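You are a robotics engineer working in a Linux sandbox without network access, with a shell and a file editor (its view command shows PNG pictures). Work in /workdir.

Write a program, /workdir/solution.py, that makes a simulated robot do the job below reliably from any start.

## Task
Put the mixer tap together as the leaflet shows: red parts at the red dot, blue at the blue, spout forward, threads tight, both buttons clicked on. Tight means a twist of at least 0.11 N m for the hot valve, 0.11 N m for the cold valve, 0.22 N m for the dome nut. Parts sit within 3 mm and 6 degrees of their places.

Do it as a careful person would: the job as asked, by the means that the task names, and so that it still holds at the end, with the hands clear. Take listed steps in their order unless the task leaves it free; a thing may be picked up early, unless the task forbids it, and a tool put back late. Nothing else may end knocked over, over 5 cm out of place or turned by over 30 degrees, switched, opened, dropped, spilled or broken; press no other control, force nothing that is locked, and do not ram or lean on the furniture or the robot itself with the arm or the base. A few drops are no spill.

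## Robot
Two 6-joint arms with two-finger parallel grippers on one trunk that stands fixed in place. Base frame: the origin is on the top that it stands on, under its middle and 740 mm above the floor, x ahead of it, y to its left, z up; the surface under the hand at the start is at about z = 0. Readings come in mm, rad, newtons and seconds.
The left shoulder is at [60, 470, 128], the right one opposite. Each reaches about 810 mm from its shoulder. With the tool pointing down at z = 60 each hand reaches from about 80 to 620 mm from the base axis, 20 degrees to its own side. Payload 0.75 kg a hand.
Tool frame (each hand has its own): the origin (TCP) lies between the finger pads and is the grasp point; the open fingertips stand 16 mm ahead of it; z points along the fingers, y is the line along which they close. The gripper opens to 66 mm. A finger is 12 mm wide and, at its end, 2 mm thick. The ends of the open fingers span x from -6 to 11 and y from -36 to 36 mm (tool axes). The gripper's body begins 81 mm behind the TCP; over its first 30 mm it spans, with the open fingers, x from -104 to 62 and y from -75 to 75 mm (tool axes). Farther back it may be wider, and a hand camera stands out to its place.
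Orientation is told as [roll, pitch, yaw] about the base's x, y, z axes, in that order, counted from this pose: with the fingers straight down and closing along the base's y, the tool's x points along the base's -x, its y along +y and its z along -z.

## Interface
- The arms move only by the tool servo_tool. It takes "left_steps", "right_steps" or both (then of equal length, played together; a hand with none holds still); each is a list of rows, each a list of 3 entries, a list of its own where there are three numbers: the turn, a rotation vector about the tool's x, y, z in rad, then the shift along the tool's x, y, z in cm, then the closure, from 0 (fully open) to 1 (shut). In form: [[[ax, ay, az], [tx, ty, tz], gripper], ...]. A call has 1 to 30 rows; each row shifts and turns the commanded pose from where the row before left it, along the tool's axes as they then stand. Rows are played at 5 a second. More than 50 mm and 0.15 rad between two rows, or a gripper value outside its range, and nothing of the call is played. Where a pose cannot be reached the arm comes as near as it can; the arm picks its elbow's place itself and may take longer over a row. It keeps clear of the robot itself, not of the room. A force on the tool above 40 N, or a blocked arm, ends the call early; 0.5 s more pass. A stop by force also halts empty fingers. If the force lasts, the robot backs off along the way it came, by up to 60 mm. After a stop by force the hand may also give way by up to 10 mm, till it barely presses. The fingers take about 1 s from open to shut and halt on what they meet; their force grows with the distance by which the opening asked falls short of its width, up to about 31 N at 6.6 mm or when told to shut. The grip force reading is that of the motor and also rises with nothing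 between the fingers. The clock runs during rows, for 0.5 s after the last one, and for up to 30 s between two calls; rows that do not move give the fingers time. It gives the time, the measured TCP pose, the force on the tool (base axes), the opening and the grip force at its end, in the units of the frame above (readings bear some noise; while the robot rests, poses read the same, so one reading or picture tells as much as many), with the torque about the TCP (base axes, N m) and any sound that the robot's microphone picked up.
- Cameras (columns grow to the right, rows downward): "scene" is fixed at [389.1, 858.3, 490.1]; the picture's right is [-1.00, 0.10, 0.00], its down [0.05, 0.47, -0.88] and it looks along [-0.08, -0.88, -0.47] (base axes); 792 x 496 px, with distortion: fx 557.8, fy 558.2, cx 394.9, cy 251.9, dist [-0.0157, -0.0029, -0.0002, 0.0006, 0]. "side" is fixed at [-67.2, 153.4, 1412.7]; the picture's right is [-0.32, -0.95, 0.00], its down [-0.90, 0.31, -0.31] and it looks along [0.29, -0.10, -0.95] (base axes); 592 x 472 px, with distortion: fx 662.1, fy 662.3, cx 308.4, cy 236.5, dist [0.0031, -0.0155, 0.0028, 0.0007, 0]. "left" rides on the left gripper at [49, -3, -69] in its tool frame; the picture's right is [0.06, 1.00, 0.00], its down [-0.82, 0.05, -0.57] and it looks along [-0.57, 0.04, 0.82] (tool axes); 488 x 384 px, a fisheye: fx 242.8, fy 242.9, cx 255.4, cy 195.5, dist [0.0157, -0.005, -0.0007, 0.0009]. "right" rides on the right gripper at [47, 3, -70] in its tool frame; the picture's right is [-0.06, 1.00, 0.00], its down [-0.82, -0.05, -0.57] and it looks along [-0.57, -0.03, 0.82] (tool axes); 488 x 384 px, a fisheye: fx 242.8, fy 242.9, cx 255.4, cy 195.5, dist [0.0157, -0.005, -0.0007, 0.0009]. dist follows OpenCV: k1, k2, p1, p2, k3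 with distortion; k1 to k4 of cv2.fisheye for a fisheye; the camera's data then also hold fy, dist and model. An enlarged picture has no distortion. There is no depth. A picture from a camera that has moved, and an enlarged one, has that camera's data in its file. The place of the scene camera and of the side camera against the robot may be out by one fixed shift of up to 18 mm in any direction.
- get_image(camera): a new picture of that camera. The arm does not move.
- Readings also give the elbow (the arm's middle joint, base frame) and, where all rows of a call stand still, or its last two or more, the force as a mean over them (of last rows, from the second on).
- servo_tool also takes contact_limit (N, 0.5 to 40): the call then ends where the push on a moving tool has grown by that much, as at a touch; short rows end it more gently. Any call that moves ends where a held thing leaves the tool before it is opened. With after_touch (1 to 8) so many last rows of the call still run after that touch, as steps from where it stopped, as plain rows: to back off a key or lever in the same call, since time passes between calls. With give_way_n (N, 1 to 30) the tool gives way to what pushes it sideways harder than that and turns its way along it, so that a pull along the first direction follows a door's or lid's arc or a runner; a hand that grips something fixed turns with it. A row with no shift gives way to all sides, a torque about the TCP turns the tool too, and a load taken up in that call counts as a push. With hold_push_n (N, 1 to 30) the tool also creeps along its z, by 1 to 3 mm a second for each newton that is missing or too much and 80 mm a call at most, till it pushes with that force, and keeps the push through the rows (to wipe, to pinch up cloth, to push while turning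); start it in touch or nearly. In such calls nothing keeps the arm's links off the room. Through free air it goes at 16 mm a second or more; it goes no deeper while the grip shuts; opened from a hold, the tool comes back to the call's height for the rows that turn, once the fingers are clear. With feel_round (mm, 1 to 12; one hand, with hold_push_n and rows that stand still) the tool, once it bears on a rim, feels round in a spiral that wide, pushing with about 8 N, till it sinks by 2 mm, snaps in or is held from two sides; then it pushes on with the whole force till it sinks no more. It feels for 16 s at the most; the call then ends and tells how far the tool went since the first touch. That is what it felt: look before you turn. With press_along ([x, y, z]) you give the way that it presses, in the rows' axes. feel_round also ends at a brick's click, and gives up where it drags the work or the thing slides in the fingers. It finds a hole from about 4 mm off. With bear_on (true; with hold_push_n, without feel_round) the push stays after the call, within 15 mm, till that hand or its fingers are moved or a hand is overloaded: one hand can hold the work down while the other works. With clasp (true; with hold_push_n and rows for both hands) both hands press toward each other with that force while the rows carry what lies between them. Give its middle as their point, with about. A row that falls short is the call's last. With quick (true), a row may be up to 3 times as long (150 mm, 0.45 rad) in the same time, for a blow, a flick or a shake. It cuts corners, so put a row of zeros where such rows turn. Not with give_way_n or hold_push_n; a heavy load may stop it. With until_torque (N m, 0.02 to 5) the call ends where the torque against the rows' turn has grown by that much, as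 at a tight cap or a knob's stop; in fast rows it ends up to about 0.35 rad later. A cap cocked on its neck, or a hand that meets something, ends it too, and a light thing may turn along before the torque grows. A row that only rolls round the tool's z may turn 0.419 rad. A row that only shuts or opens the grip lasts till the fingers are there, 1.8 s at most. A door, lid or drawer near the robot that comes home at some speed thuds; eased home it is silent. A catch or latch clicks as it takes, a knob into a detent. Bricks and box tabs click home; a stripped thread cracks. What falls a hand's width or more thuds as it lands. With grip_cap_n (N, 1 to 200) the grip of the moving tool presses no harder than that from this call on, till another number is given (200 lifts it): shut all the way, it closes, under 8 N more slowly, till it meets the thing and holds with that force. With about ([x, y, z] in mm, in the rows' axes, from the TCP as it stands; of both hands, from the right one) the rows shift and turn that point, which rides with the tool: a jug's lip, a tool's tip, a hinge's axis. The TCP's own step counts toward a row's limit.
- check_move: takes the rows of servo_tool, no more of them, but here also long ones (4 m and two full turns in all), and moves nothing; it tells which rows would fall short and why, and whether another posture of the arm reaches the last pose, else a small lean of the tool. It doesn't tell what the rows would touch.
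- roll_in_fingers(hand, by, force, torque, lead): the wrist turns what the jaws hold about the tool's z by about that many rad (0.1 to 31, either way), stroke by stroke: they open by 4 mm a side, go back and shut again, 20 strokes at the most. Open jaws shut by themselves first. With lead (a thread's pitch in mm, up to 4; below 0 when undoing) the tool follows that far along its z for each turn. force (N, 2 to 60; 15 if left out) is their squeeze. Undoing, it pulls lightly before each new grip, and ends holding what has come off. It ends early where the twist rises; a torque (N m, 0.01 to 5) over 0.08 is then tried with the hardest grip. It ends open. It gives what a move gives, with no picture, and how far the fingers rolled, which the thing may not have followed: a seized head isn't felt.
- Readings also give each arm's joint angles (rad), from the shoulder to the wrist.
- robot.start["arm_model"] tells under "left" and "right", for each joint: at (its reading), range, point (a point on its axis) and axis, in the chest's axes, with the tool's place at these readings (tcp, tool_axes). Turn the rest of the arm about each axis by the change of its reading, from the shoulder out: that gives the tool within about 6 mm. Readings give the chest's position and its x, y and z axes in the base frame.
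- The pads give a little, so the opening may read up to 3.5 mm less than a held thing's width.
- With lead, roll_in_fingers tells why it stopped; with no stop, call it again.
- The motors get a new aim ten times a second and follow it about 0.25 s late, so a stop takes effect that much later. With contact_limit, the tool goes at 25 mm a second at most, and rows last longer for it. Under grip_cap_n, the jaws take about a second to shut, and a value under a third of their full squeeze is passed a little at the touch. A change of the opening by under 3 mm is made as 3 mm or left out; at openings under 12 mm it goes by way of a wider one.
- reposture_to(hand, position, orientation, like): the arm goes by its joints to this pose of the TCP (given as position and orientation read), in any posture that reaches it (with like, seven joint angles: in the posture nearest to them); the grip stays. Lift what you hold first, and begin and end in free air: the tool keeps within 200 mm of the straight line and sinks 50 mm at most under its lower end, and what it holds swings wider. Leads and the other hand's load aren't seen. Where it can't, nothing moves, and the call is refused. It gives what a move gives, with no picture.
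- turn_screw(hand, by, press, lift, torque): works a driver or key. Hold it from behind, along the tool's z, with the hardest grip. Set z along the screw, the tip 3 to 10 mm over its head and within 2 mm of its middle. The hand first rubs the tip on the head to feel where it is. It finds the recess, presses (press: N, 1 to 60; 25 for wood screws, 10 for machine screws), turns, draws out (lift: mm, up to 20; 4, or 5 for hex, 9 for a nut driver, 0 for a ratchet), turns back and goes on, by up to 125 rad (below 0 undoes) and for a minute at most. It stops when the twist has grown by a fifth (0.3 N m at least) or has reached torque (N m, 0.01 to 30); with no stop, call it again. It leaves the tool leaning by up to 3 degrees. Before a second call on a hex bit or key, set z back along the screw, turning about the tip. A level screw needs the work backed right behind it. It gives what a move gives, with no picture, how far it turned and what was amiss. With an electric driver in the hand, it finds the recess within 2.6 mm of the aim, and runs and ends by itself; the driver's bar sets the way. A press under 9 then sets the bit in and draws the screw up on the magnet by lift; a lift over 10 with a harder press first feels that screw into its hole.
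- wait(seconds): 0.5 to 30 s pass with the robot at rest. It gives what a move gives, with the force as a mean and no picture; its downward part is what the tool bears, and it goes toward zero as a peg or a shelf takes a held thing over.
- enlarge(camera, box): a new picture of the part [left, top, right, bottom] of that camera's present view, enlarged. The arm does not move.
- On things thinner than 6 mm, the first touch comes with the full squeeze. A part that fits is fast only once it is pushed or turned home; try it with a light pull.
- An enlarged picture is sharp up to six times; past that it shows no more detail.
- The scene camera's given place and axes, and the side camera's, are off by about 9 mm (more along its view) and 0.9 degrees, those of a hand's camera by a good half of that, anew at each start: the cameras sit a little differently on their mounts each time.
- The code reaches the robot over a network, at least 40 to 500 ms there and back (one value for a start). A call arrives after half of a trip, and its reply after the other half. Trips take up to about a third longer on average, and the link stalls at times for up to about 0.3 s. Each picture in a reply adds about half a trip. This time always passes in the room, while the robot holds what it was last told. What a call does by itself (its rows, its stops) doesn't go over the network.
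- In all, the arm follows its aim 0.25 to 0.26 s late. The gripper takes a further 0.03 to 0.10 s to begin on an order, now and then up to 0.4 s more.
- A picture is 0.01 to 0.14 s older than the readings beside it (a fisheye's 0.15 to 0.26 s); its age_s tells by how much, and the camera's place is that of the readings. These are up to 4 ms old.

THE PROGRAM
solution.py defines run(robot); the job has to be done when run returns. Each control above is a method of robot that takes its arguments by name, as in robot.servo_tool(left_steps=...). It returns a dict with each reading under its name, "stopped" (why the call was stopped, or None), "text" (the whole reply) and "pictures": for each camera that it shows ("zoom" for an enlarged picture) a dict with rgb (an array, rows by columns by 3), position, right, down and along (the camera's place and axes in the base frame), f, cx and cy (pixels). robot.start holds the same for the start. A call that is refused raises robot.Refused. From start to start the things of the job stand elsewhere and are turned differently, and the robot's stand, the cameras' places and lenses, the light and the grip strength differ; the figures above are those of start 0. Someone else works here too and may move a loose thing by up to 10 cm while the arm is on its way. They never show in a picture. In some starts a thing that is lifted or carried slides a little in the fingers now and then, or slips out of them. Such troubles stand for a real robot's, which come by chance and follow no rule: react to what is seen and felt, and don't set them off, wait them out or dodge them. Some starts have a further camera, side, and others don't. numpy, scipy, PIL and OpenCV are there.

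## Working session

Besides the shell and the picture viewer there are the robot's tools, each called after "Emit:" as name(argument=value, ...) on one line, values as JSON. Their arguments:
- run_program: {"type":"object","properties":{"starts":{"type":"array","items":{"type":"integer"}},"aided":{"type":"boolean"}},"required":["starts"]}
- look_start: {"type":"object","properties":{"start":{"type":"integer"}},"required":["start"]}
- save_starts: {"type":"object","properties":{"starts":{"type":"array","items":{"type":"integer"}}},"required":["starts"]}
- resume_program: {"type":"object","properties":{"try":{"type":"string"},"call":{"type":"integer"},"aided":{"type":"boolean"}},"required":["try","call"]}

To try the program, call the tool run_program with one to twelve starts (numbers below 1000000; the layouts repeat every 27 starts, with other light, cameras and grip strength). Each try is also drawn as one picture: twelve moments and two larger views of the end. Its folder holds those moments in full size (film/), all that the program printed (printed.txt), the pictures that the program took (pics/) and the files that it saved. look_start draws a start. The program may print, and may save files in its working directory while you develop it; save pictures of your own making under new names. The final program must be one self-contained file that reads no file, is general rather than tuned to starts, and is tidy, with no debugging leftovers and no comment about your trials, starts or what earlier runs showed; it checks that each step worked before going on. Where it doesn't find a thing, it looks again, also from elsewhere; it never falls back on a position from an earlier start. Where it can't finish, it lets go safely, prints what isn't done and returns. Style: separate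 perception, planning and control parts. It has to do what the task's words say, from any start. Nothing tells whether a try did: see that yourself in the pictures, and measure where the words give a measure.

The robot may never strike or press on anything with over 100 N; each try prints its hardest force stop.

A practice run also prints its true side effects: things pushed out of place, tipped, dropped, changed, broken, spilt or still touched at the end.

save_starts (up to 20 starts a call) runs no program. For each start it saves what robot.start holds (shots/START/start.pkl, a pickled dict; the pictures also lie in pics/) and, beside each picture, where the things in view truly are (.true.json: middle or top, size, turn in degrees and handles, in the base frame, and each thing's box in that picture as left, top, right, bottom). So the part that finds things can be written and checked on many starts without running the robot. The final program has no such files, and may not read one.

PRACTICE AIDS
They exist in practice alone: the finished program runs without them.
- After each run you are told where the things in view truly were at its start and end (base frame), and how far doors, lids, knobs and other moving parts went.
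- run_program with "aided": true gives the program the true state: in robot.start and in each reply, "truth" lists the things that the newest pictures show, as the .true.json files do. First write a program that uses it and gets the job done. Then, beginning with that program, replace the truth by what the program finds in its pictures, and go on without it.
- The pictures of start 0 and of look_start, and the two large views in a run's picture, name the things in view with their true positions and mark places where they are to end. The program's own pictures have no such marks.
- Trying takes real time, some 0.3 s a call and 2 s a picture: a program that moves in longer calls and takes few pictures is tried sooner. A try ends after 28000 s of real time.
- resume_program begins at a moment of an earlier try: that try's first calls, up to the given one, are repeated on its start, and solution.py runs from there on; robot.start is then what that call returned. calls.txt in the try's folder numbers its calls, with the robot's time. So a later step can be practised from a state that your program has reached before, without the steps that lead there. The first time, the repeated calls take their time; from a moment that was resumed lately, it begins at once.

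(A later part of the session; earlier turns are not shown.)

```bash
cd /workdir && cat src/e_kin.py src/c_models.py; cat dev/ed.py; cat tmp/p1.py; cat dev/logger.py
```

```text
# ======================================================================================
# Planning: kinematics
# ======================================================================================

JOINTS = [0, 1, 3, 4, 5, 6]  # the readings list a seventh joint that does not move


class Kinematics:
    """One arm as its readings describe it: waist, shoulder, elbow and a ball wrist."""

    def __init__(self, start, hand):
        model = start["arm_model"][hand]
        points, at = np.array(model["point"], float), np.array(model["at"])
        self.limits = np.array(model["range"])[JOINTS]
        self.shoulder = points[1] + np.round(start["chest position"])
        self.signs = np.where([True, False, False, True, False, True], np.sign(model["axis"][0][2]), 1.0)
        self.upper, self.fore = norm(points[3] - points[1]), norm(points[5] - points[3])
        self.hand = norm(model["tcp"] - points[5])
        self.crook = np.arctan2((points[3] - points[1]) @ level(at[0] * self.signs[0]), points[3, 2] - points[1, 2]) - at[1]

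    def chain(self, joints):
        """Elbow, wrist, tool pose and the six joint axes."""
        waist, shoulder, elbow, roll, pitch, twist = joints * self.signs
        plane = about_z(waist)
        elbow_at = self.shoulder + self.upper * plane @ about_y(shoulder + self.crook)[:, 2]
        forearm = plane @ about_y(shoulder + elbow) @ about_z(roll)
        wrist_at = elbow_at + self.fore * forearm[:, 2]
        tool = forearm @ about_y(pitch) @ about_z(twist)
        axes = np.array([EZ, plane[:, 1], plane[:, 1], forearm[:, 2], forearm[:, 1], tool[:, 2]])
        return elbow_at, wrist_at, frame(tool, wrist_at + self.hand * tool[:, 2]), axes * self.signs[:, None]

    def forward(self, joints):
        return self.chain(joints)[2]

    def jacobian(self, joints):
        elbow, wrist, tool, axes = self.chain(joints)
        pivots = np.array([self.shoulder, self.shoulder, elbow, wrist, wrist, wrist])
        return np.vstack([np.cross(axes, tool[:3, 3] - pivots).T, axes.T])

    def sag(self, joints):
        """By how much (rad) the arm's weight bends each joint."""
        elbow, wrist, tool, axes = self.chain(joints)
        hand = tool[:3, 3] - wrist
        levers = [0 * EZ, 31 * (elbow - self.shoulder) + 28 * (wrist - self.shoulder), 27 * (wrist - elbow),
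                  33 * hand, 15 * hand, 0 * EZ]
        return (np.cross(levers, -EZ) * axes).sum(1) * 1e-6

    def backward(self, pose, near=None):
        """Joint angles with the elbow up, as near to those given as can be; out of reach the arm is stretched."""
        reach = pose[:3, 3] - self.hand * pose[:3, 2] - self.shoulder
        waist, span = heading(reach), norm(reach)
        bend = np.arccos(np.clip((span ** 2 - self.upper ** 2 - self.fore ** 2) / (2 * self.upper * self.fore), -1, 1))
        rise = np.arctan2(np.hypot(reach[0], reach[1]), reach[2])
        rise -= np.arctan2(self.fore * np.sin(bend), self.upper + self.fore * np.cos(bend))
        wrist = (about_z(waist) @ about_y(rise + bend)).T @ pose[:3, :3]
        pitch = np.arctan2(np.hypot(wrist[0, 2], wrist[1, 2]), wrist[2, 2])
        roll, twist = np.arctan2(wrist[1, 2], wrist[0, 2]), np.arctan2(wrist[2, 1], -wrist[2, 0])
        joints = np.array([waist, rise - self.crook, bend + self.crook, roll, pitch, twist]) * self.signs
        if near is None:
            return joints
        other = joints * [1, 1, 1, 1, -1, 1] + [0, 0, 0, np.pi, 0, np.pi]
        return min((near + wrap(option - near) for option in (joints, other)), key=lambda option: norm(option - near))


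def read_pose(reply, hand):
    return frame(Rotation.from_euler("xyz", reply[hand + "_orientation"]).as_matrix() @ TOOL_DOWN,
                 reply[hand + "_position"])


class ArmModel(Kinematics):
    """An arm as it truly is: the errors are six joint offsets, the foot's shift and the camera's mounting."""

    SPREAD = np.array([0.012, 0.012, 0.015, 0.04, 0.04, 0.04, 5, 5, 5, 6, 6, 6, 0.012, 0.012, 0.012])

    def __init__(self, start, hand):
        super().__init__(start, hand)
        self.lens = Picture(start["pictures"][hand])
        self.told_mount = inverse(read_pose(start, hand)) @ self.lens.told
        self.errors = np.zeros(15)

    def tool(self, joints):
        return moved(self.forward(joints + self.errors[:6]), self.errors[6:9])

    def mount(self):
        return nudged(self.told_mount, self.errors[9:])

    def camera(self, joints):
        return self.tool(joints) @ self.mount()

    def joints_for(self, pose, near=None):
        near = None if near is None else near + self.errors[:6]
        return self.backward(moved(pose, -self.errors[6:9]), near) - self.errors[:6]

    def wrist_for(self, pose):
        """The last joint's angle at this pose, counted the way that tightens a screw."""
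        return self.joints_for(pose)[5] * self.signs[5]

    def ease(self, joints):
        """How far (rad) these joints are from their stops, a stretched elbow and a straight wrist."""
        room = np.minimum(joints - self.limits[:, 0], self.limits[:, 1] - joints)
        return min(room.min() - 0.04, joints[2] + self.errors[2] - self.crook - 0.25, joints[4] - 0.3,
                   2.2 - abs(joints[3]))


class Calibration:
    """Fits both arms' errors and the place of the tap body to all that the hands' cameras saw of it."""

    def __init__(self, models, body):
        self.models = models
        self.places = [np.array([body[0, 3], body[1, 3], heading(body[:3, 0])])]  # more, if it is moved meanwhile
        self.sights = []

    @staticmethod
    def body_at(place):
        return frame(about_z(place[2]), (place[0], place[1], 0))

    @property
    def body(self):
        return self.body_at(self.places[-1])

    def add(self, model, camera, fit, joints=None):
        """Notes a fit of the body or, without joints, one of the hand's own fingers."""
        known = sum(sight[0] is model and sight[1] is not None for sight in self.sights)
        if joints is not None and norm((fit.pose - self.body)[:2, 3]) > (60, 30, 18)[min(known, 2)]:
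            self.places.append(np.array([fit.pose[0, 3], fit.pose[1, 3], heading(fit.pose[:3, 0])]))
        axes = np.kron(np.eye(2), camera[:3, :3])
        floor = firmness(0.3, 0.3) if joints is None else firmness(0.7, 0.25)
        spread = np.linalg.inv(axes.T @ fit.information @ axes + firmness(100, 60)) + np.linalg.inv(floor)
        weight = np.linalg.cholesky(np.linalg.inv(spread)).T
        self.sights.append((model, joints, len(self.places) - 1, inverse(camera) @ fit.pose, weight))

    def _residuals(self, values):
        for k, model in enumerate(self.models):
            model.errors = values[15 * k:15 * k + 15]
        self.places = list(values[15 * len(self.models):].reshape(-1, 3))
        rows = [model.errors / model.SPREAD for model in self.models]
        for model, joints, place, seen, weight in self.sights:
            expected = (inverse(model.mount()) if joints is None
                        else inverse(model.camera(joints)) @ self.body_at(self.places[place]))
            rows.append(weight @ difference(expected, seen))
        return np.concatenate(rows)

    def solve(self):
        values = np.concatenate([model.errors for model in self.models] + self.places)
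        fixed = 15 * len(self.models)
        for _ in range(3):
            residuals = self._residuals(values)
            rates = np.column_stack([self._residuals(values + step) - residuals
                                     for step in 1e-5 * np.eye(len(values))]) / 1e-5
            misfits = (residuals[fixed:].reshape(-1, 6) ** 2).mean(1)
            weighted = rates.T * np.r_[np.ones(fixed), np.repeat(1 / (1 + misfits / 4), 6)]
            values = values - np.linalg.solve(weighted @ rates + 1e-6 * np.eye(len(values)), weighted @ residuals)
        return np.sqrt((self._residuals(values)[fixed:].reshape(-1, 6) ** 2).mean(1))
# ======================================================================================
# Perception: what the things look like (mm; a part's origin is the middle of its foot)
# ======================================================================================

PORT_X, PORT_Z, COLLAR_Z, POST_Z, DOT_Y, DOT_Z = 90.0, 81.4, 74.4, 135.0, -43.0, 37.5
BOARD_Z, BOARD_HALF = 8.0, np.array([160.0, 120.0])
LEAFLET_WIDTH = 420.0
TIP = 16.0  # the fingertips' lead over the TCP
FULL_OPENING = 66.0


def body_shape():
    """The red dot lies at -x, the blue one at +x, both on the front side, -y."""
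    shape = Shape(2.5)
    shape.hull(box_corners((-139.5, 139.5), (-59.5, 59.5), (0, 35.3)))
    shape.hull(box_corners((-114, 114), (-24, 24), (30, 59)))
    for side in (-1, 1):
        shape.line((-130, side * 59.8, 35.6), (130, side * 59.8, 35.6), (0, side, 1), 0.7, 60)
        shape.line((side * 139.8, -52, 35.6), (side * 139.8, 52, 35.6), (side, 0, 1), 0.7, 24)
        shape.circle(10.95, DOT_Z, shift(side * PORT_X, DOT_Y), weight=1.5)
        port = shift(side * PORT_X)
        shape.lathe([(18.95, 61), (18.95, PORT_Z)], port, [1], bore=10.1).mouth(11.85, PORT_Z, 10.4, 1.6, port)
    shape.lathe([(21, 61), (21, COLLAR_Z)], rims=[1])
    shape.lathe([(13.3, COLLAR_Z), (13.3, POST_Z - 1), (12, POST_Z)], rims=[1, 2], bore=8.1).mouth(9.45, POST_Z, 8.4, 1.1)
    for z in (85.5, 108.4):
        shape.circle(13.6, z, outward=(1, 0))
    return shape


def finger_corners(opening, side):
    gap = opening / 2
    corners = [(-3, 0, TIP), (7.1, 0, TIP), (-3, 1.5, TIP), (7.1, 1.5, TIP), (16.1, 22, -30), (-20, 22, -30),
               (-29, 7.4, -55), (26, 7.4, -52), (-29, 27, -55), (26, 27, -52), (-20, 27, -81), (20, 27, -81),
               (-20, 8, -81), (20, 8, -81)]
    return np.array([(x, side * (gap + y), z) for x, y, z in corners])


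def fingers_shape(opening):
    """The two fingers in the tool's frame, with the edges that the hand's camera sees against the room."""
    shape = Shape()
    for side in (-1, 1):
        corners = finger_corners(opening, side)
        shape.line(corners[3], corners[4], (1, side, 0), 1, 30)
        shape.line(corners[0], corners[6], (-1, -side, 0), 1, 40)
        shape.line(corners[0] + EX, corners[1] - EX, EZ, 1.5, 8)
    return shape


def fingers_screen(opening):
    shape = Shape()
    for side in (-1, 1):
        corners = finger_corners(opening, side)
        grown = corners + 0.5 * np.sign(corners - corners[:4].mean(0))
        shape.hull(grown[:7]).hull(np.vstack([grown[4:], [(12, side * (opening / 2 + 3), -12)]]))
    return shape


def hand_shape(opening):
    """All of the hand that could touch something."""
    shape = Shape()
    for side in (-1, 1):
        corners = finger_corners(opening, side)
        shape.hull(corners[:8]).hull(corners[4:])
    shape.hull(box_corners((-22, 22), (-78, 78), (-112, -81)))
    shape.hull(box_corners((20, 63), (-20, 20), (-112, -73)))
    shape.hull(box_corners((-120, -20), (-24, 24), (-145, -91)))
    return shape.hull(box_corners((-35, 35), (-35, 35), (-230, -112)))


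def board_shape(side):
    """The mat on the robot's left (side 1) or right, with its cups and pegs; x runs away from the robot."""
    shape = Shape(6.0).hull(box_corners((-160, 160), (-120, 120), (0, BOARD_Z - 0.3)))
    for sign in (-1, 1):
        shape.line((-148, sign * 120, BOARD_Z), (148, sign * 120, BOARD_Z), (0, sign, 1))
        shape.line((sign * 160, -108, BOARD_Z), (sign * 160, 108, BOARD_Z), (sign, 0, 1))
    for x, y, radius, top in FIXTURES[side]:
        shape.include(Shape(3.0).lathe([(radius, BOARD_Z), (radius, top)], rims=[1]), shift(x, y))
    return shape


def leaflet_shape(depth=140.0):
    """The sheet leans back along x from the middle of its lower edge."""
    half, top = LEAFLET_WIDTH / 2, np.array([depth, 0, 262.0])
    shape = Shape(6.0).hull(np.vstack([box_corners((0.5, 195), (-half, half), (0,)), top + half * EY, top - half * EY]))
    for side in (-1, 1):
        shape.line((0, side * half, 0), top + side * half * EY, (-1, side, 1))
    return shape.line((0, -half, 0), (0, half, 0), (-1, 0, 1))


def capped(profile, hollow, groove=None, hole=None):
    """A turned part with a hollow of this radius in its foot."""
    shape = Shape(1.0).lathe(profile).circle(hollow, 0, outward=(0, -1), weight=1.5)
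    if groove:
        shape.circle(np.interp(groove, *np.transpose(profile)[::-1]), groove, outward=(1, 0), weight=0.6)
    if hole:
        shape.circle(hole, profile[-1][1], weight=1.5)
    return shape


def ring_shape():
    shape = Shape(1.0).lathe([(20, 0), (20, 4.5)], bore=13.7).mouth(15.05, 4.5, 14.0, 0.75)
    return shape.circle(14.0, 0.75, outward=(-2, -0.5)).circle(15.05, 0, outward=(0, -1))


def valve_shape():
    shape = Shape(1.0).lathe([(8.3, 0), (9.7, 1.2), (9.7, 11), (9.7, 19.8)], rims=[0, 1, 2])
    shape.prism([level(np.pi / 6 + k * np.pi / 3)[:2] * 12.7 for k in range(6)], 19.8, 31.8)
    return shape.lathe([(7.9, 31.8), (7.9, 37.8)]).lathe([(3.95, 37.8), (3.95, 73), (3, 74)], rims=[0, 2])


def check_valve_shape():
    shape = Shape(1.0).lathe([(6.8, 0), (8, 1.2), (8, 45.9), (7, 47)], weight=0.7)
    for z in (6.0, 8.3, 36.5, 38.9):
        shape.circle(8.15, z, outward=(1, 0))
    return shape


def handle_shape():
    shape = capped([(11, 0), (11, 19), (10, 20)], 4.5, hole=4.5)
    arm = [(4.7, 10.5), (3.4, 19), (5.45, 22.8), (5.45, 27), (2, 29.5)]
    for k in range(4):
        shape.lathe(arm, along(level(k * np.pi / 2), (0, 0, 12)), rims=())
    return shape


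def spout_shape():
    """The sleeve stands on the origin and the spout points along x."""
    shape = Shape(1.5).lathe([(20, 0), (20, 38)], bore=13.9).mouth(14.7, 38, 14.2, 0.5).circle(16, 0, outward=(0, -1))
    bends = [(20, 0, 17.3), (58, 0, 17.3), (116, 0, 77), (147, 0, 77)]
    for a, b in zip(bends, bends[1:]):
        shape.rod(a, b, 8.4)
    return shape.rod((150, 0, 74), (150, 0, 56), 8.4).lathe([(10.5, 35), (10.5, 56)], shift(150))


class Kind:
    """A sort of part. It looks the same after a turn of 360 / folds degrees; no folds means that it is round.

    stances: the ways in which it can lie, each a turn and the number of headings to try it in.
    sure: the share of its outline that has to show. paint: the share of it that has to show its colour.
    marks: the points of it that catch the eye."""

    def __init__(self, name, shape, stances, sure, folds=0, paint=0.0, marks=None):
        self.name, self.shape, self.sure, self.folds, self.paint = name, shape, sure, folds, paint
        self.cloud = shape.cloud(4.0)
        self.centre = (self.cloud.min(0) + self.cloud.max(0)) / 2 * [folds == 1, 0, 1]
        self.size = np.linalg.norm(self.cloud - self.centre, axis=1).max()
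        self.marks = np.array(marks or [self.centre], float)
        self.rests = [self.resting(about_z(2 * np.pi * k / count) @ rot(vector))
                      for vector, count in stances for k in range(count)]

    def like(self, pose, other):
        """Of the poses that put the part in the same place as this one, the one that is turned most like the other."""
        spin = heading((inverse(pose) @ other)[:3, 0])
        return pose @ turn(EZ * (spin - wrap(spin, 2 * np.pi / self.folds) if self.folds else spin))

    def resting(self, rotation):
        """The pose with this turn, its middle over the origin and its lowest point at height zero."""
        return frame(rotation, np.r_[-(rotation @ self.centre)[:2], -(self.cloud @ rotation[2]).min()])


UPRIGHT, LEANING, LYING, UPTURNED = (0, 0, 0), (0, 0.33, 0), (0, np.pi / 2, 0), (0, np.pi, 0)
CAP_STANCES = [(UPRIGHT, 1), (LEANING, 8), (LYING, 16), (UPTURNED, 1)]
FIXTURES = {1: [(20, -60, 14.5, 20), (-43, 40, 12.5, 20), (105, 36, 17, 16)],
            -1: [(20, 60, 14.5, 20), (35, -80, 13, 20), (-115, -80, 9, 42), (105, -36, 17, 16)]}
BODY = body_shape()
LEAFLET = leaflet_shape()
BOARDS = {side: board_shape(side) for side in FIXTURES}
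VALVE = Kind("valve", valve_shape(), [(UPRIGHT, 5), (LYING, 24)], 0.55, 6, 0.08, [(0, 0, 18), (0, 0, 55)])
CHECK_VALVE = Kind("check valve", check_valve_shape(), [(UPRIGHT, 1), (LYING, 24)], 0.55, paint=0.3)
RING = Kind("ring", ring_shape(), [(UPRIGHT, 1), (LEANING, 8)], 0.68)
SPOUT = Kind("spout", spout_shape(), [(UPRIGHT, 32), ((0, 0.26, 0), 32), ((1.5, 0, 0), 32), ((-1.5, 0, 0), 32)], 0.45, 1,
             marks=[(0, 0, 19), (75, 0, 35), (140, 0, 65)])
NUT = Kind("nut", capped([(20.05, 0), (20.05, 29), (15, 34)], 14.5, 26.3), CAP_STANCES, 0.62)
SHROUD = Kind("shroud", capped([(19, 0), (18.05, 24), (15, 27)], 15, 19.4, 4.6), CAP_STANCES, 0.62)
HANDLE = Kind("handle", handle_shape(), [(UPRIGHT, 7), (UPTURNED, 7)], 0.45, 4)
BUTTON = Kind("button", capped([(9, 0), (9, 10.9), (7, 12.9)], 4.5, 6.0), CAP_STANCES + [((0, 0.65, 0), 8)], 0.62,
              paint=0.45)
def sub(f,a,b):
    s=open(f).read(); assert s.count(a)==1,(f,a,s.count(a)); open(f,'w').write(s.replace(a,b))
def span(f,a,b,new):
    s=open(f).read(); assert s.count(a)==1,(f,a,s.count(a)); i=s.index(a); j=s.index(b,i+1); open(f,'w').write(s[:i]+new+s[j:])
A,B,C,D,E,F,G,H,J=['/workdir/src/'+n+'.py' for n in 'a_geom b_pic c_models d_find e_kin f_plan g_arm h_look i_job'.split()]
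import sys; sys.path.insert(0,'/workdir/dev')
from layout import *
import time
for n in map(int,sys.argv[1:]):
    sc,arms=layout(n); P=Planner(sc,arms); t0=time.time(); g=P.body_goal()
    print(n,'body',sc.body[:2,3],'->',g[:2,3],[round(norm((g[:3,3]-a.model.shoulder)[:2])) for a in arms],f'{time.time()-t0:.1f}s',end=' ')
    if g is not sc.body:
        c,o=P.dragging(g); print('drag',round(c,1),o and (o[0].hand,round(o[1].lean*57.3)),end=' ')
    sc.body=g; out=[]
    for p in sc.parts:
        t0=time.time(); tw=[q for q in sc.loose() if q.sort==p.sort and q.pose is not None]
        if not tw: out.append(p.name+' ?'); p.mounted=p.seat; continue
        c,o,q=min([(*P.mounting(p,q.pose,sc.obstacles(q),{}),q) for q in tw],key=lambda x:x[0]); p.pose,q.pose=q.pose,p.pose
        s=f"{''.join(w[0] for w in p.name.split())}:"
        if o: s+=f"{o[0].hand[0]}{o[1].lean*57.3:.0f}/{c:.0f}"
        if c>9:
            c,o=P.staging(p); s+=' STAGE '+(f"{o[0].hand[0]}{o[1].lean*57.3:.0f}/{c:.0f}" if o else 'NONE')
        if time.time()-t0>3: s+=f'({time.time()-t0:.0f}s)'
        out.append(s); p.mounted=p.seat
    print(' '.join(out),flush=True)


# ---------------------------------------------------------------- development logging
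import os, time, pickle, traceback, copy
np.set_printoptions(precision=1, suppress=True, linewidth=200)
class _Rec:
    def __init__(s, robot):
        s._r, s.start, s.Refused, s.n, s.t, s.t0, s.calls = robot, robot.start, robot.Refused, 0, 0, time.time(), []
    def __getattr__(s, k):
        f = getattr(s._r, k)
        def call(**kw):
            try: r = f(**kw)
            except s.Refused as e:
                _log('REFUSED', k, e); raise
            s.n += 1; s.t = r.get('time_s', s.t)
            if k == 'servo_tool': s.calls.append((s.n, kw, {a: b for a, b in r.items() if a not in ('pictures', 'truth', 'text')}))
            if r.get('heard'): _log('HEARD', r['heard'])
            if r.get('stopped'): _log('STOPPED', r['stopped'][:100])
            for p in r.get('pictures', {}).values(): p['n'] = s.n
            return r
        return call
_R = None; _F = None; _FITS = []
def _log(*a):
    with open('log.txt', 'a') as f: print(f'[{_R.n} {_R.t:.0f}s]', *a, file=f)
def print(*a, _p=print, **k):
    _p(*a, **k)
    if not k: _log('PRINT', *a)
def _d6(a, b): return difference(a, b) * [1, 1, 1, 57.3, 57.3, 57.3]
def _shot(pic, shape, fit, name, screens=()):
    im = np.ascontiguousarray(pic.rgb[:, :, ::-1]); c = Contour(pic, shape, fit.pose, screens)
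    for u in c.pixels: cv2.circle(im, (int(u[0] * 16), int(u[1] * 16)), 9, (0, 255, 0), -1, cv2.LINE_AA, 4)
    cv2.putText(im, f'{pic.n} {name} {fit.score:.2f}', (3, 18), 0, 0.6, (0, 255, 255), 2)
    os.makedirs('fits', exist_ok=True); cv2.imwrite(f'fits/{pic.n:04d}_{name.replace(" ", "_")}.jpg', im, [1, 85])
def _bare(p):
    q = dict(p.__dict__); q['rgb'] = None; q['_tones'] = {}; q['_directions'] = {}; q['screen'] = q['screen'] and q['screen'].__dict__; return q
def _wrap(owner, name):
    def deco(f):
        old = getattr(owner, name) if owner else globals()[name]
        new = lambda *a, **k: f(old, *a, **k)
        setattr(owner, name, new) if owner else globals().__setitem__(name, new)
    return deco
@_wrap(Picture, '__init__')
def _(old, s, data, *a): old(s, data, *a); s.n = data.get('n', 0)
@_wrap(None, 'refind_part')
def _(old, pic, kind, poses, prior, reach, screens=(), *a, **k):
    f = old(pic, kind, poses, prior, reach, screens, *a, **k); _shot(pic, kind.shape, f, kind.name, screens)
    _FITS.append(('refind', _bare(pic), kind.name, poses, prior, reach, [x.__dict__ for x in screens], f.pose))
    _log('   fit', kind.name, f'{f.score:.2f} {f.support:.0f}', _d6(poses[0], f.pose)); return f
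@_wrap(None, 'slide_part')
def _(old, pic, kind, poses, screens):
    f = old(pic, kind, poses, screens); _shot(pic, kind.shape, f, 'slide ' + kind.name, screens)
    _FITS.append(('slide', _bare(pic), kind.name, poses, [x.__dict__ for x in screens], f.pose))
    _log('   slide', kind.name, f'{f.score:.2f} {f.support:.0f}', _d6(poses[0], f.pose)); return f
@_wrap(Arm, 'sweep')
def _(old, a, path): old(a, path); _log('   sweep', a.hand[0], len(path), 'off', _d6(a.model.tool(path[-1]), a.pose), 'mrad', ((a.joints - path[-1]) * 1000).round())
@_wrap(Arm, 'lean')
def _(old, a, j, rows):
    r = old(a, j, rows)
    if rows == 5: _log('  drag', a.pose[:3, 3], _state(a))
    return r
_SEEN = []
@_wrap(None, 'find_part')
def _(old, pic, kind, colour, point, *a):
    f = old(pic, kind, colour, point, *a); _SEEN.append((f, kind, pic, colour, point)); return f
@_wrap(Lookout, 'inspect')
def _(old, s, point, *a):
    _SEEN.clear(); p = old(s, point, *a); _SEEN.sort(key=lambda x: -x[0].merit)
    _log('inspect', point, '->', p and (p.name, p.pose[:3, 3], round(tilt_of(p.pose) * 57)), [f'{x[1].name} {x[0].score:.2f} {x[0].support:.0f}' for x in _SEEN[:3]])
    x = next((x for x in _SEEN if p and x[1] is p.kind), _SEEN and _SEEN[0])
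    if x: _shot(x[2], x[1].shape, x[0], ('' if p else 'NO ') + x[1].name); _FITS.append(('find', _bare(x[2]), x[1].name, x[3], x[4], x[0].pose))
    return p
@_wrap(None, 'fit_tap')
def _(old, whole, close, tap, body, screens=()):
    f = old(whole, close, tap, body, screens); _shot(close, tap, f, 'tap', screens)
    _FITS.append(('tap', _bare(whole), _bare(close), tap.__dict__, body, [x.__dict__ for x in screens], f.pose))
    _log('   tap', f'{f.score:.2f} {f.support:.0f}', _d6(body, f.pose), 'at', f.pose[:3, 3]); return f
def _state(a):
    s = f"{a.hand[0]} w{a.opening} F{a.reply[a.hand + '_force']}"
    if a.part:
        L = _F.scene.lie(a.part, a.load); s += f' lie {L[:3, 3]} tilt {tilt_of(L) * 57:.1f} yaw {heading(L[:3, 0]) * 57:.0f}'
    return s
for _n in ('in_hand',):
    @_wrap(Lookout, _n)
    def _(old, s, arm, *a): old(s, arm, *a); _log('  in hand', _state(arm))
@_wrap(Lookout, 'on_tap')
def _(old, s, p, *a, **k):
    old(s, p, *a, **k); L = None if p.pose is None else s.scene.lie(p, p.pose)
    _log('  on tap', p.name, L is not None and f'{L[:3, 3]} tilt {tilt_of(L) * 57:.1f} yaw {heading(L[:3, 0]) * 57:.0f}')
@_wrap(Lookout, 'spout_heading')
def _(old, s, p): r = old(s, p); _log('  spout heading', round(r * 57.3, 1)); return r
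@_wrap(Arm, 'push')
def _(old, a, force, *x, **k):
    r = old(a, force, *x, **k)
    if norm(force): _log('  push', norm(force), _state(a))
    return r
@_wrap(Arm, 'trim')
def _(old, a, point, goal, *x): old(a, point, goal, *x); _log('  trim', (goal - apply(a.pose, point))[:2], _state(a))
@_wrap(Arm, 'grip')
def _(old, a, w): old(a, w); _log('  grip', round(w), _state(a))
@_wrap(Arm, 'roll')
def _(old, a, angle, *x, **k):
    r = old(a, angle, *x, **k)
    if k or abs(angle) < 0.1: _log(f"  roll {angle:.2f} wrist {a.wrist:.2f} twist {a.twist:.2f} z {a.pose[2, 3]:.1f} w {a.opening}")
    return r
@_wrap(Fitter, 'close_on')
def _(old, s, arm, tool, grip): old(s, arm, tool, grip); _log('  closed off by', _d6(tool, arm.pose))
@_wrap(Fitter, 'pick')
def _(old, s, arm, p, g):
    _log(' pick', p.name, arm.hand, 'at', p.pose[:3, 3], 'tilt', round(tilt_of(p.pose) * 57), 'hold', g.hold, 'lean', round(g.lean * 57.3), 'open', g.opening); old(s, arm, p, g)
for _n in ('draw_in', 'install', 'set_down', 'screw', 'aim_spout', 'recover', 'offer', 'click'):
    @_wrap(Fitter, _n)
    def _(old, s, *a, n=_n):
        _log('=====' if n == 'install' else '==', n, *[getattr(x, 'name', '') for x in a], f'real {time.time() - _R.t0:.0f}'); return old(s, *a)
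@_wrap(Lookout, 'find_body')
def _(old, s, p): old(s, p); _log('  body found', s.scene.body[:2, 3], round(heading(s.scene.body[:3, 0]) * 57.3))
@_wrap(Lookout, 'map_table')
def _(old, s, *a):
    r = old(s, *a); _log('  furniture', len(s.scene.furniture), [p[:2, 3] for p in s.scene.furniture.values()]); return r
@_wrap(Lookout, 'locate')
def _(old, s, p): _log('== locate', p.name, p.last); return old(s, p)
def run(robot):
    global _R, _F
    _R = _Rec(robot); _F = Fitter(_R)
    try:
        #HOOK
        _F.run()
    except Exception: print(traceback.format_exc()[-900:])
    pickle.dump(dict(fits=_FITS, calls=_R.calls, errors=[a.model.errors for a in _F.crew.arms], body=_F.scene.body), open('log.pkl', 'wb'))
    print(f'calls {_R.n} real {time.time() - _R.t0:.0f} s')
```

```bash
cd /workdir && grep -n "=====\|PRINT\|HEARD\|STOPPED" runs/030_start68/log.txt | cut -c1-170 | head -50; ls runs/030_start68; grep -n "does not get" -B8 runs/030_start70/log.txt | cut -c1-200 | head -80
```

```text
82:[104 215s] ===== install hot valve real 254
142:[176 286s] PRINT Trying again: the hot valve does not go on
144:[178 289s] ===== install hot valve real 364
198:[247 343s] PRINT Trying again: the hot valve does not go on
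200:[249 346s] ===== install hot valve real 461
249:[304 394s] PRINT Trying again: the hot valve is not in its seat
251:[305 396s] ===== install hot valve real 549
304:[364 548s] PRINT Trying again: no hand can take the hot valve to its place
306:[365 551s] ===== install hot valve real 746
308:[366 554s] PRINT Trying again: the right hand does not get to where it was sent
310:[367 555s] ===== install hot valve real 750
312:[368 561s] PRINT Trying again: the right hand does not get to where it was sent
314:[369 563s] ===== install hot valve real 757
316:[370 569s] PRINT Trying again: the right hand does not get to where it was sent
318:[371 571s] ===== install hot valve real 763
320:[372 577s] PRINT Giving up: the right hand does not get to where it was sent
322:[375 586s] PRINT While standing clear: the right hand does not get to where it was sent
323:[375 586s] PRINT Not done: hot valve, cold valve, check valve, lower glide ring, spout, upper glide ring, dome nut, hot shroud, cold shroud, hot handle, cold handle, 
324:[375 586s] PRINT calls 375 real 777 s
calls.txt
film
film.png
fits
log.pkl
log.txt
pics
printed.txt
solution.py
464-[568 1087s]  pick cold handle right at [ 159.6 -357.4    6.2] tilt 1 hold (14, 6) lean -45 open 40
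465-[569 1094s]    sweep l 21 off [-0.1 -1.6 -0.1 -0.2  0.1 -0.3] mrad [ 5.  1. -0.  3.  0.  1.]
466-[570 1100s]    sweep r 27 off [ 0.2  0.3 -0.   0.1  0.2 -0. ] mrad [-0.  3. -1.  2.  1. -0.]
467-[571 1100s]    fit handle 0.37 82 [ 4.2  0.6  8.4  0.2 -0.1 -0.8]
468-[573 1103s]   trim [ 0.7 -0.1] r w40.0 F[-0.4, -0.9, 2.2]
469-[575 1106s]   grip 0 r w21.1 F[0.0, 0.5, 5.6]
470-[575 1106s]   closed off by [-0.5  1.4 -0.5  0.1  0.2 -0.2]
471-[576 1108s] == set_down  real 1562
472:[579 1126s] PRINT Trying again: the right hand does not get to where it was sent
473-[579 1126s] == recover real 1587
474-[580 1127s] ===== install cold handle real 1589
475-[580 1127s] == offer  cold handle real 1589
476:[581 1128s] PRINT Trying again: the right hand does not get to where it was sent
```

View /workdir/start0/pics/000_scene.png

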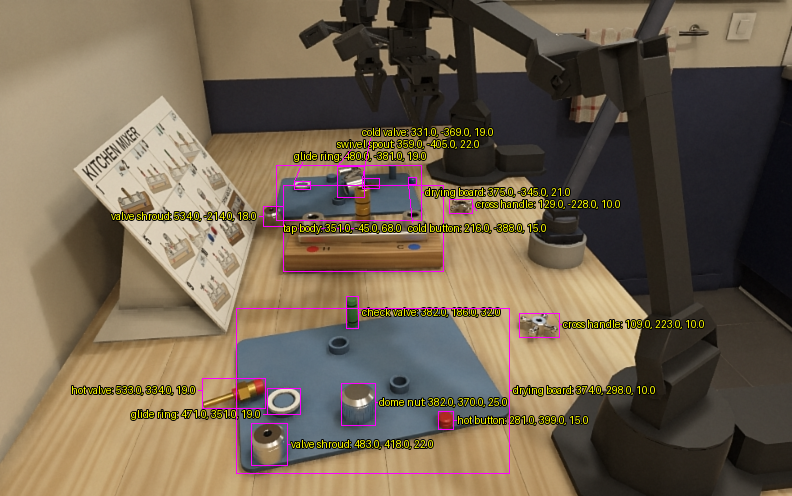

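```bash
cd /workdir && cat tmp/c1.py; python tmp/c1.py runs/030_start68 360 375; python tmp/c1.py runs/030_start70 576 586; sed -n 476,500p runs/030_start70/log.txt | cut -c1-180
```

```text
import pickle, sys, numpy as np
np.set_printoptions(precision=2, suppress=True, linewidth=200)
d=pickle.load(open(sys.argv[1]+'/log.pkl','rb'))
a,b=int(sys.argv[2]),int(sys.argv[3])
for n,kw,r in d['calls']:
    if a<=n<=b:
        h='left' if 'left_steps' in kw else 'right'
        rows=kw[h+'_steps']
        print(n,h,len(rows),'pos',r[h+'_position'],r[h+'_orientation'],'q',r[h+'_joint angles'],'F',r[h+'_force'],r['stopped'] and r['stopped'][:60], [k for k in r if k not in ('stopped',) and 'left' not in k and 'right' not in k and 'chest' not in k and k!='time_s'])
361 right 27 pos [397.1, -128.4, 266.4] [-0.367, -0.056, 1.553] q [0.897, 0.241, 0.0, 1.171, -0.258, 1.463, -0.653] F [-5.2, -6.7, -3.5] None []
363 right 21 pos [0.0, -125.4, 193.5] [-0.313, 0.251, -3.131] q [1.93, -0.171, 0.0, 1.93, -0.361, 1.185, -1.157] F [-2.9, 5.9, 2.4] None []
365 right 2 pos [-0.5, -125.6, 193.9] [-0.316, 0.251, -3.13] q [1.932, -0.175, 0.0, 1.932, -0.363, 1.183, -1.157] F [0.2, -0.1, 0.6] None []
366 right 20 pos [15.0, -97.9, 242.1] [-0.204, 0.11, 2.426] q [1.813, 0.023, 0.0, 1.515, -0.23, 1.574, -0.628] F [1.3, -5.9, -3.3] None []
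367 right 6 pos [11.8, -113.9, 186.0] [-0.328, 0.157, -3.077] q [1.82, -0.178, 0.0, 1.955, -0.236, 1.077, -1.332] F [-1.5, 5.5, 1.4] None []
368 right 26 pos [14.9, -98.1, 240.1] [-0.203, 0.105, 2.421] q [1.81, 0.021, 0.0, 1.524, -0.225, 1.566, -0.625] F [1.6, -5.3, -4.4] None []
369 right 6 pos [12.2, -113.2, 185.1] [-0.327, 0.15, -3.073] q [1.813, -0.175, 0.0, 1.953, -0.225, 1.073, -1.342] F [-2.1, 6.1, 1.7] None []
370 right 26 pos [14.6, -98.6, 240.0] [-0.201, 0.106, 2.424] q [1.812, 0.021, 0.0, 1.524, -0.225, 1.567, -0.627] F [1.3, -6.2, -3.2] None []
371 right 6 pos [12.6, -113.2, 184.7] [-0.328, 0.155, -3.072] q [1.815, -0.176, 0.0, 1.957, -0.23, 1.072, -1.342] F [-1.6, 6.8, 1.8] None []
372 right 26 pos [16.1, -98.6, 240.2] [-0.2, 0.105, 2.422] q [1.808, 0.019, 0.0, 1.525, -0.223, 1.567, -0.628] F [1.3, -6.1, -3.3] None []
373 right 6 pos [12.8, -113.1, 185.2] [-0.329, 0.155, -3.072] q [1.813, -0.176, 0.0, 1.955, -0.23, 1.073, -1.342] F [-1.5, 6.1, 1.3] None []
374 right 30 pos [408.1, -148.1, 225.9] [-0.068, -0.173, 1.134] q [0.745, 0.272, 0.0, 1.229, 0.0, 1.457, -0.382] F [-6.8, -6.3, -4.1] None []
375 right 4 pos [426.6, -182.7, 230.5] [-0.006, -0.134, 0.787] q [0.66, 0.281, 0.0, 1.194, 0.012, 1.534, -0.127] F [-5.7, -4.1, -3.0] None []
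576 right 5 pos [177.6, -354.1, 71.6] [-0.058, -0.768, 2.571] q [0.138, -0.119, 0.0, 2.501, 0.527, 1.384, -2.683] F [-0.3, 0.0, -4.1] None []
577 right 30 pos [259.2, -272.8, 318.6] [0.222, -0.285, 1.991] q [0.564, -0.136, 0.0, 1.464, 0.335, 1.981, -1.351] F [-3.8, -3.1, -3.6] None []
578 right 30 pos [174.1, 58.6, 323.7] [-0.206, -0.53, 1.075] q [1.503, 0.469, 0.0, 0.675, -0.401, 1.587, 0.393] F [-0.4, -11.7, -5.9] None []
579 right 19 pos [89.8, 182.8, 165.3] [0.025, -0.794, 0.758] q [1.698, 0.796, 0.0, 0.74, -0.665, 1.143, 1.068] F [0.0, 2.8, 2.6] None []
580 right 4 pos [89.6, 176.5, 247.0] [0.016, -0.82, 0.756] q [1.707, 0.908, 0.0, 0.26, -0.632, 1.435, 0.853] F [0.7, -5.8, -1.3] None []
581 right 27 pos [90.0, 175.7, 247.9] [0.014, -0.819, 0.756] q [1.707, 0.915, 0.0, 0.244, -0.632, 1.447, 0.848] F [0.6, -2.1, -1.1] None []
582 right 5 pos [89.6, 175.7, 247.9] [0.014, -0.819, 0.756] q [1.707, 0.911, 0.0, 0.25, -0.632, 1.445, 0.85] F [1.1, -2.1, -1.5] None []
583 right 26 pos [131.2, 14.3, 168.9] [0.019, -0.76, 0.492] q [1.686, 0.251, 0.0, 1.623, -0.801, 1.075, 1.513] F [-1.8, 9.2, -0.4] None []
586 right 2 pos [133.0, 19.0, 167.1] [0.014, -0.715, 0.496] q [1.667, 0.271, 0.0, 1.581, -0.744, 1.086, 1.456] F [0.4, -8.4, -2.0] None []
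[581 1128s] PRINT Trying again: the right hand does not get to where it was sent
[581 1128s] == recover real 1590
[582 1129s] ===== install cold handle real 1591
[582 1129s] == offer  cold handle real 1591
[583 1135s]    sweep r 26 off [-1.7 -1.  -6.8 -0.5 -0.1  0.4] mrad [ 4.  5. 15. -5. -9.  7.]
[585 1135s]    tap 0.67 723 [ 0.7  0.2 -0.8 -1.   0.1 -0.9] at [224.1  -5.4   1.2]
[585 1135s]    fit handle 0.69 133 [ 1.1  1.  -5.3  1.3 -2.1 -1.3]
[585 1135s]   in hand r w21.1 F[-1.8, 9.2, -0.4] lie [-4.8  0.6 35.8] tilt 2.9 yaw -90
[588 1138s]    tap 0.67 700 [ 0.1 -0.   0.1 -0.   0.1 -0. ] at [224.2  -5.4   1.3]
[588 1138s]    fit handle 0.71 139 [-0.4  0.1  0.1 -0.2 -0.1 -0. ]
[588 1138s]   in hand r w21.1 F[0.4, -8.4, -2.0] lie [-1.1  1.4 33.3] tilt 0.3 yaw -90
[593 1144s]   trim [ 0.6 -0.4] r w21.1 F[0.3, -1.8, -0.7] lie [ 0.1  0.7 33.8] tilt 0.2 yaw -90
[595 1146s]    fit handle 0.73 137 [-0.1 -0.7 -0.1 -2.2  3.6  0.2]
[595 1146s]   in hand r w21.1 F[-2.6, -2.4, 10.8] lie [ 0.9  0.1 24.8] tilt 3.5 yaw -89
[598 1148s]    tap 0.67 694 [-0.3 -0.2  0.3 -0.  -0.   0. ] at [224.   -5.6   1.6]
[598 1148s]    fit handle 0.71 131 [ 0.7  0.3  0.1 -0.2  0.1  0.4]
[598 1148s]   in hand r w21.1 F[-0.4, 7.9, -2.2] lie [ 2.3 -1.5 31.1] tilt 0.5 yaw -89
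[600 1151s]   trim [0.6 0.1] r w21.1 F[-0.7, 7.4, -1.6] lie [-0.3  0.5 29.7] tilt 0.8 yaw -90
[602 1153s]    fit handle 0.74 139 [-0.8 -0.2 -0.1  0.1  0.1  0.2]
[602 1153s]   in hand r w21.1 F[0.7, 1.3, 1.6] lie [-0.5  0.6 19. ] tilt 0.7 yaw -90
[604 1156s]   push 4.0 r w21.1 F[0.8, -0.6, 5.0] lie [-0.2  0.5 -0.5] tilt 0.3 yaw -89
[605 1158s]   push 8.0 r w21.1 F[0.7, 3.0, 11.6] lie [-0.2  0.4 -0.5] tilt 0.2 yaw -89
[606 1159s]   push 12.0 r w21.1 F[-0.2, 2.6, 15.3] lie [-0.1  0.4 -0.4] tilt 0.3 yaw -89
[608 1162s]   grip 36 r w36.3 F[-1.1, 4.9, -1.5]
[610 1168s]    sweep r 19 off [-2.  -0.4 -3.1 -0.1 -0.4  0.2] mrad [ 8. -1. 11. -9. -9.  6.]
```

```bash
cd /workdir && sed -n 362,378p runs/030_start68/calls.txt | cut -c1-300; sed -n 251,305p runs/030_start68/log.txt | cut -c1-200
```

```text
362 540.0 s get_image
363 548.1 s servo_tool
364 548.2 s enlarge
365 550.9 s servo_tool
366 553.5 s servo_tool
367 555.4 s servo_tool
368 561.2 s servo_tool
369 563.0 s servo_tool
370 568.9 s servo_tool
371 570.7 s servo_tool
372 576.6 s servo_tool
373 578.4 s servo_tool
374 585.0 s servo_tool
375 586.5 s servo_tool
[305 396s] ===== install hot valve real 549
[305 396s] == locate hot valve [155.9 -48.4  61.3]
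[306 402s]    sweep l 22 off [ 2.  -0.7  1.   0.2 -0.2 -0.2] mrad [ 5.  6. -7. -4. -1.  1.]
[307 407s]    sweep r 24 off [ 1.  -0.8 -3.7 -0.5 -0.3 -0.1] mrad [-0.  4.  7. -6. -2.  2.]
[309 407s]    tap 0.64 465 [ 0.  -1.7 -0.5 -0.4 -0.  -0.4] at [203.6  26.6  -0.1]
[309 407s]    slide valve 0.17 32 [-0.   0.   0.7  0.2 -0.1 21.1]
[309 407s]    fit valve 0.20 56 [ 19.1  -5.5  26.7 -22.   12.2   1.1]
[309 407s]   on tap hot valve False
[310 412s]    sweep r 20 off [-0.  -1.2  2.2  0.5 -0.4  0. ] mrad [  2. -11.   8.  -5.  -7.  -1.]
[312 416s]    sweep r 11 off [ 1.5 -0.8 -0.7 -0.1  0.1 -0.3] mrad [-4. -2.  5.  2. -2.  1.]
[313 416s] inspect [74.9  5.4 20. ] -> None ['shroud 0.36 81', 'ring 0.25 94', 'valve 0.25 73']
[314 423s]    sweep r 25 off [-0.4  0.7  0.2 -0.1 -0.3 -0.1] mrad [ 7. -4.  2. -3. -3.  8.]
[315 427s]    sweep l 15 off [ 2.  -1.2  0.7 -0.1  0.1 -0.4] mrad [ 9.  5. -6.  1.  3.  3.]
[316 427s] inspect [252.6 595.8  20. ] -> None ['shroud 0.36 98', 'nut 0.32 78', 'ring 0.13 46']
[317 430s]    sweep l 9 off [ 1.2 -1.5 -0.4  0.  -0.2 -0.2] mrad [10. -4.  3.  2. -2.  7.]
[318 430s] inspect [154.9 595.5  20. ] -> None ['shroud 0.42 104', 'nut 0.37 105', 'handle 0.17 45']
[319 433s]    sweep l 6 off [-0.2  1.1 -3.  -0.3  0.7  0. ] mrad [ 1. 12.  3. -5. -2.  0.]
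[320 433s] inspect [204.4 601.2  20. ] -> None ['nut 0.42 115', 'shroud 0.44 109', 'handle 0.13 43']
[321 436s]    sweep l 7 off [ 2.  -0.  -1.9 -0.3  0.3 -0.1] mrad [ 3. 11. -2.  1. -1.  2.]
[322 436s] inspect [278.5 601.4  20. ] -> None ['shroud 0.35 78', 'nut 0.24 59', 'handle 0.14 43']
[324 447s]    sweep l 39 off [-1.3  0.3 -0.1  0.2 -0.1 -0.2] mrad [ 3.  1. -1. -2.  3. -1.]
[325 447s] inspect [142.2 -70.5  50.1] -> ('lower glide ring', array([158.4, -51.4,  67.3]), 19) ['ring 0.81 71', 'shroud 0.43 125', 'nut 0.36 91']
[326 450s]    sweep l 8 off [ 1.1 -0.3 -4.8  0.2  0.  -0.1] mrad [ -2.   1.  14.  -0. -12.  -4.]
[327 450s] inspect [172.5 -22.2  50. ] -> None ['shroud 0.33 109', 'nut 0.33 103', 'handle 0.33 79']
[328 454s]    sweep l 5 off [-3.1 -0.1  0.2 -0.  -0.1  0.1] mrad [ 7. -1.  1. -3. -0.  9.]
[329 454s] inspect [104.1 -46.6  49.7] -> None ['shroud 0.35 95', 'nut 0.36 80', 'ring 0.10 37']
[330 457s]    sweep l 5 off [-0.3 -0.3 -2.5  0.4 -0.  -0.1] mrad [ 1.  6. -3. -1.  4. -2.]
[331 457s] inspect [180.4 -94.4  50.5] -> None ['shroud 0.33 97', 'button 0.36 48', 'valve 0.22 64']
[332 461s]    sweep l 7 off [ 1.2  0.4 -2.2  0.   0.1 -0.1] mrad [-4. -1.  8.  2. -7. -4.]
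[333 461s] inspect [134.4   1.7  49.6] -> None ['nut 0.37 89', 'shroud 0.31 69', 'handle 0.12 30']
[334 465s]    sweep l 10 off [-0.4  0.1  1.9 -0.1  0.1  0.1] mrad [ 0.  1. -8.  1.  6.  2.]
[335 465s] inspect [210.6 -46.1  50.4] -> None ['nut 0.41 89', 'shroud 0.29 88', 'button 0.35 47']
[336 470s]    sweep l 10 off [-0.9 -1.1 -2.1  0.1 -0.1 -0.2] mrad [ 3.  3.  3. -2. -5. -1.]
[337 470s] inspect [203.3  26.9  49.8] -> None ['nut 0.43 105', 'ring 0.78 54', 'shroud 0.40 73']
[338 475s]    sweep l 16 off [-0.7  1.5  2.5 -0.1 -0.3 -0.1] mrad [ 2. -5. -1. -5.  4. -0.]
[340 479s]    sweep l 17 off [ 0.  -0.4 -1.5  0.2 -0.1  0.2] mrad [ 1.  4. -0. -3. -1.  5.]
[341 479s] inspect [73.5  2.7 20. ] -> None ['ring 0.27 105', 'valve 0.35 62', 'shroud 0.28 75']
[342 485s]    sweep l 15 off [ 0.7  0.4  3.6 -0.2  0.2  0.2] mrad [-1. -6.  1.  1.  1.  4.]
[343 485s] inspect [  43.  -308.1   20. ] -> ('cold button', array([  38. , -322. ,   -0.4]), 1) ['button 0.84 110', 'valve 0.26 66', 'nut 0.27 51']
[344 490s]    sweep l 15 off [ 2.5 -0.2 -1.7  0.2  0.2  0.3] mrad [-7.  5. -1.  3.  0. -2.]
[345 490s] inspect [93.1  8.7 20. ] -> None ['valve 0.24 75', 'shroud 0.23 69', 'handle 0.20 65']
[346 497s]    sweep l 24 off [-0.1  1.3  0.3 -0.2 -0.5 -0. ] mrad [  1. -16.  26.  -4. -17.   1.]
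[348 501s]    sweep l 15 off [ 0.  -1.4 -0.1  0.1  0.   0.2] mrad [ 3.  4. -4.  0.  2.  6.]
[350 507s]    sweep l 25 off [ 0.8 -0.9  0.8  0.1 -0.1 -0. ] mrad [ 4.  0. -3. -0. -1.  3.]
[352 513s]    sweep l 27 off [-0.7  0.9  1.1 -0.1  0.2 -0. ] mrad [-2. -3. -0.  4.  4. -2.]
[354 518s]    sweep l 21 off [-1.1 -0.3 -1.2 -0.4  0.2  0.2] mrad [-4. -3.  6.  7. -1.  1.]
[355 524s]    sweep r 25 off [-1.7 -0.4  1.8  0.1 -0.3  0.1] mrad [ 4. -6.  4. -3. -1.  2.]
[357 528s]    sweep r 15 off [ 0.9 -0.5  0.5  0.3 -0.2 -0.1] mrad [-5. -3.  0.  2. -5. -2.]
[359 534s]    sweep r 25 off [ 0.5  0.  -0.5  0.1 -0.   0.4] mrad [-0.  2. -0.  1. -1. -7.]
[361 540s]    sweep r 27 off [ 1.   0.2 -0.8 -0.  -0.   0. ] mrad [-2.  2. -1.  0. -2. -2.]
[362 540s]   furniture 3 [array([334. , 340.5]), array([ 336.5, -261.8]), array([526.9,  45.2])]
[363 548s]    sweep r 21 off [-0.1 -0.2  1.3  0.  -0.1  0.1] mrad [ 1. -1. -3. -1.  4. -1.]
[364 548s] inspect [ 12.5 -77.6  20. ] -> ('hot valve', array([ 21.1, -60.2,  10.8]), 90) ['valve 0.82 244', 'shroud 0.42 106', 'button 0.44 46']
[364 548s] PRINT Trying again: no hand can take the hot valve to its place
[364 548s] == recover real 744
```

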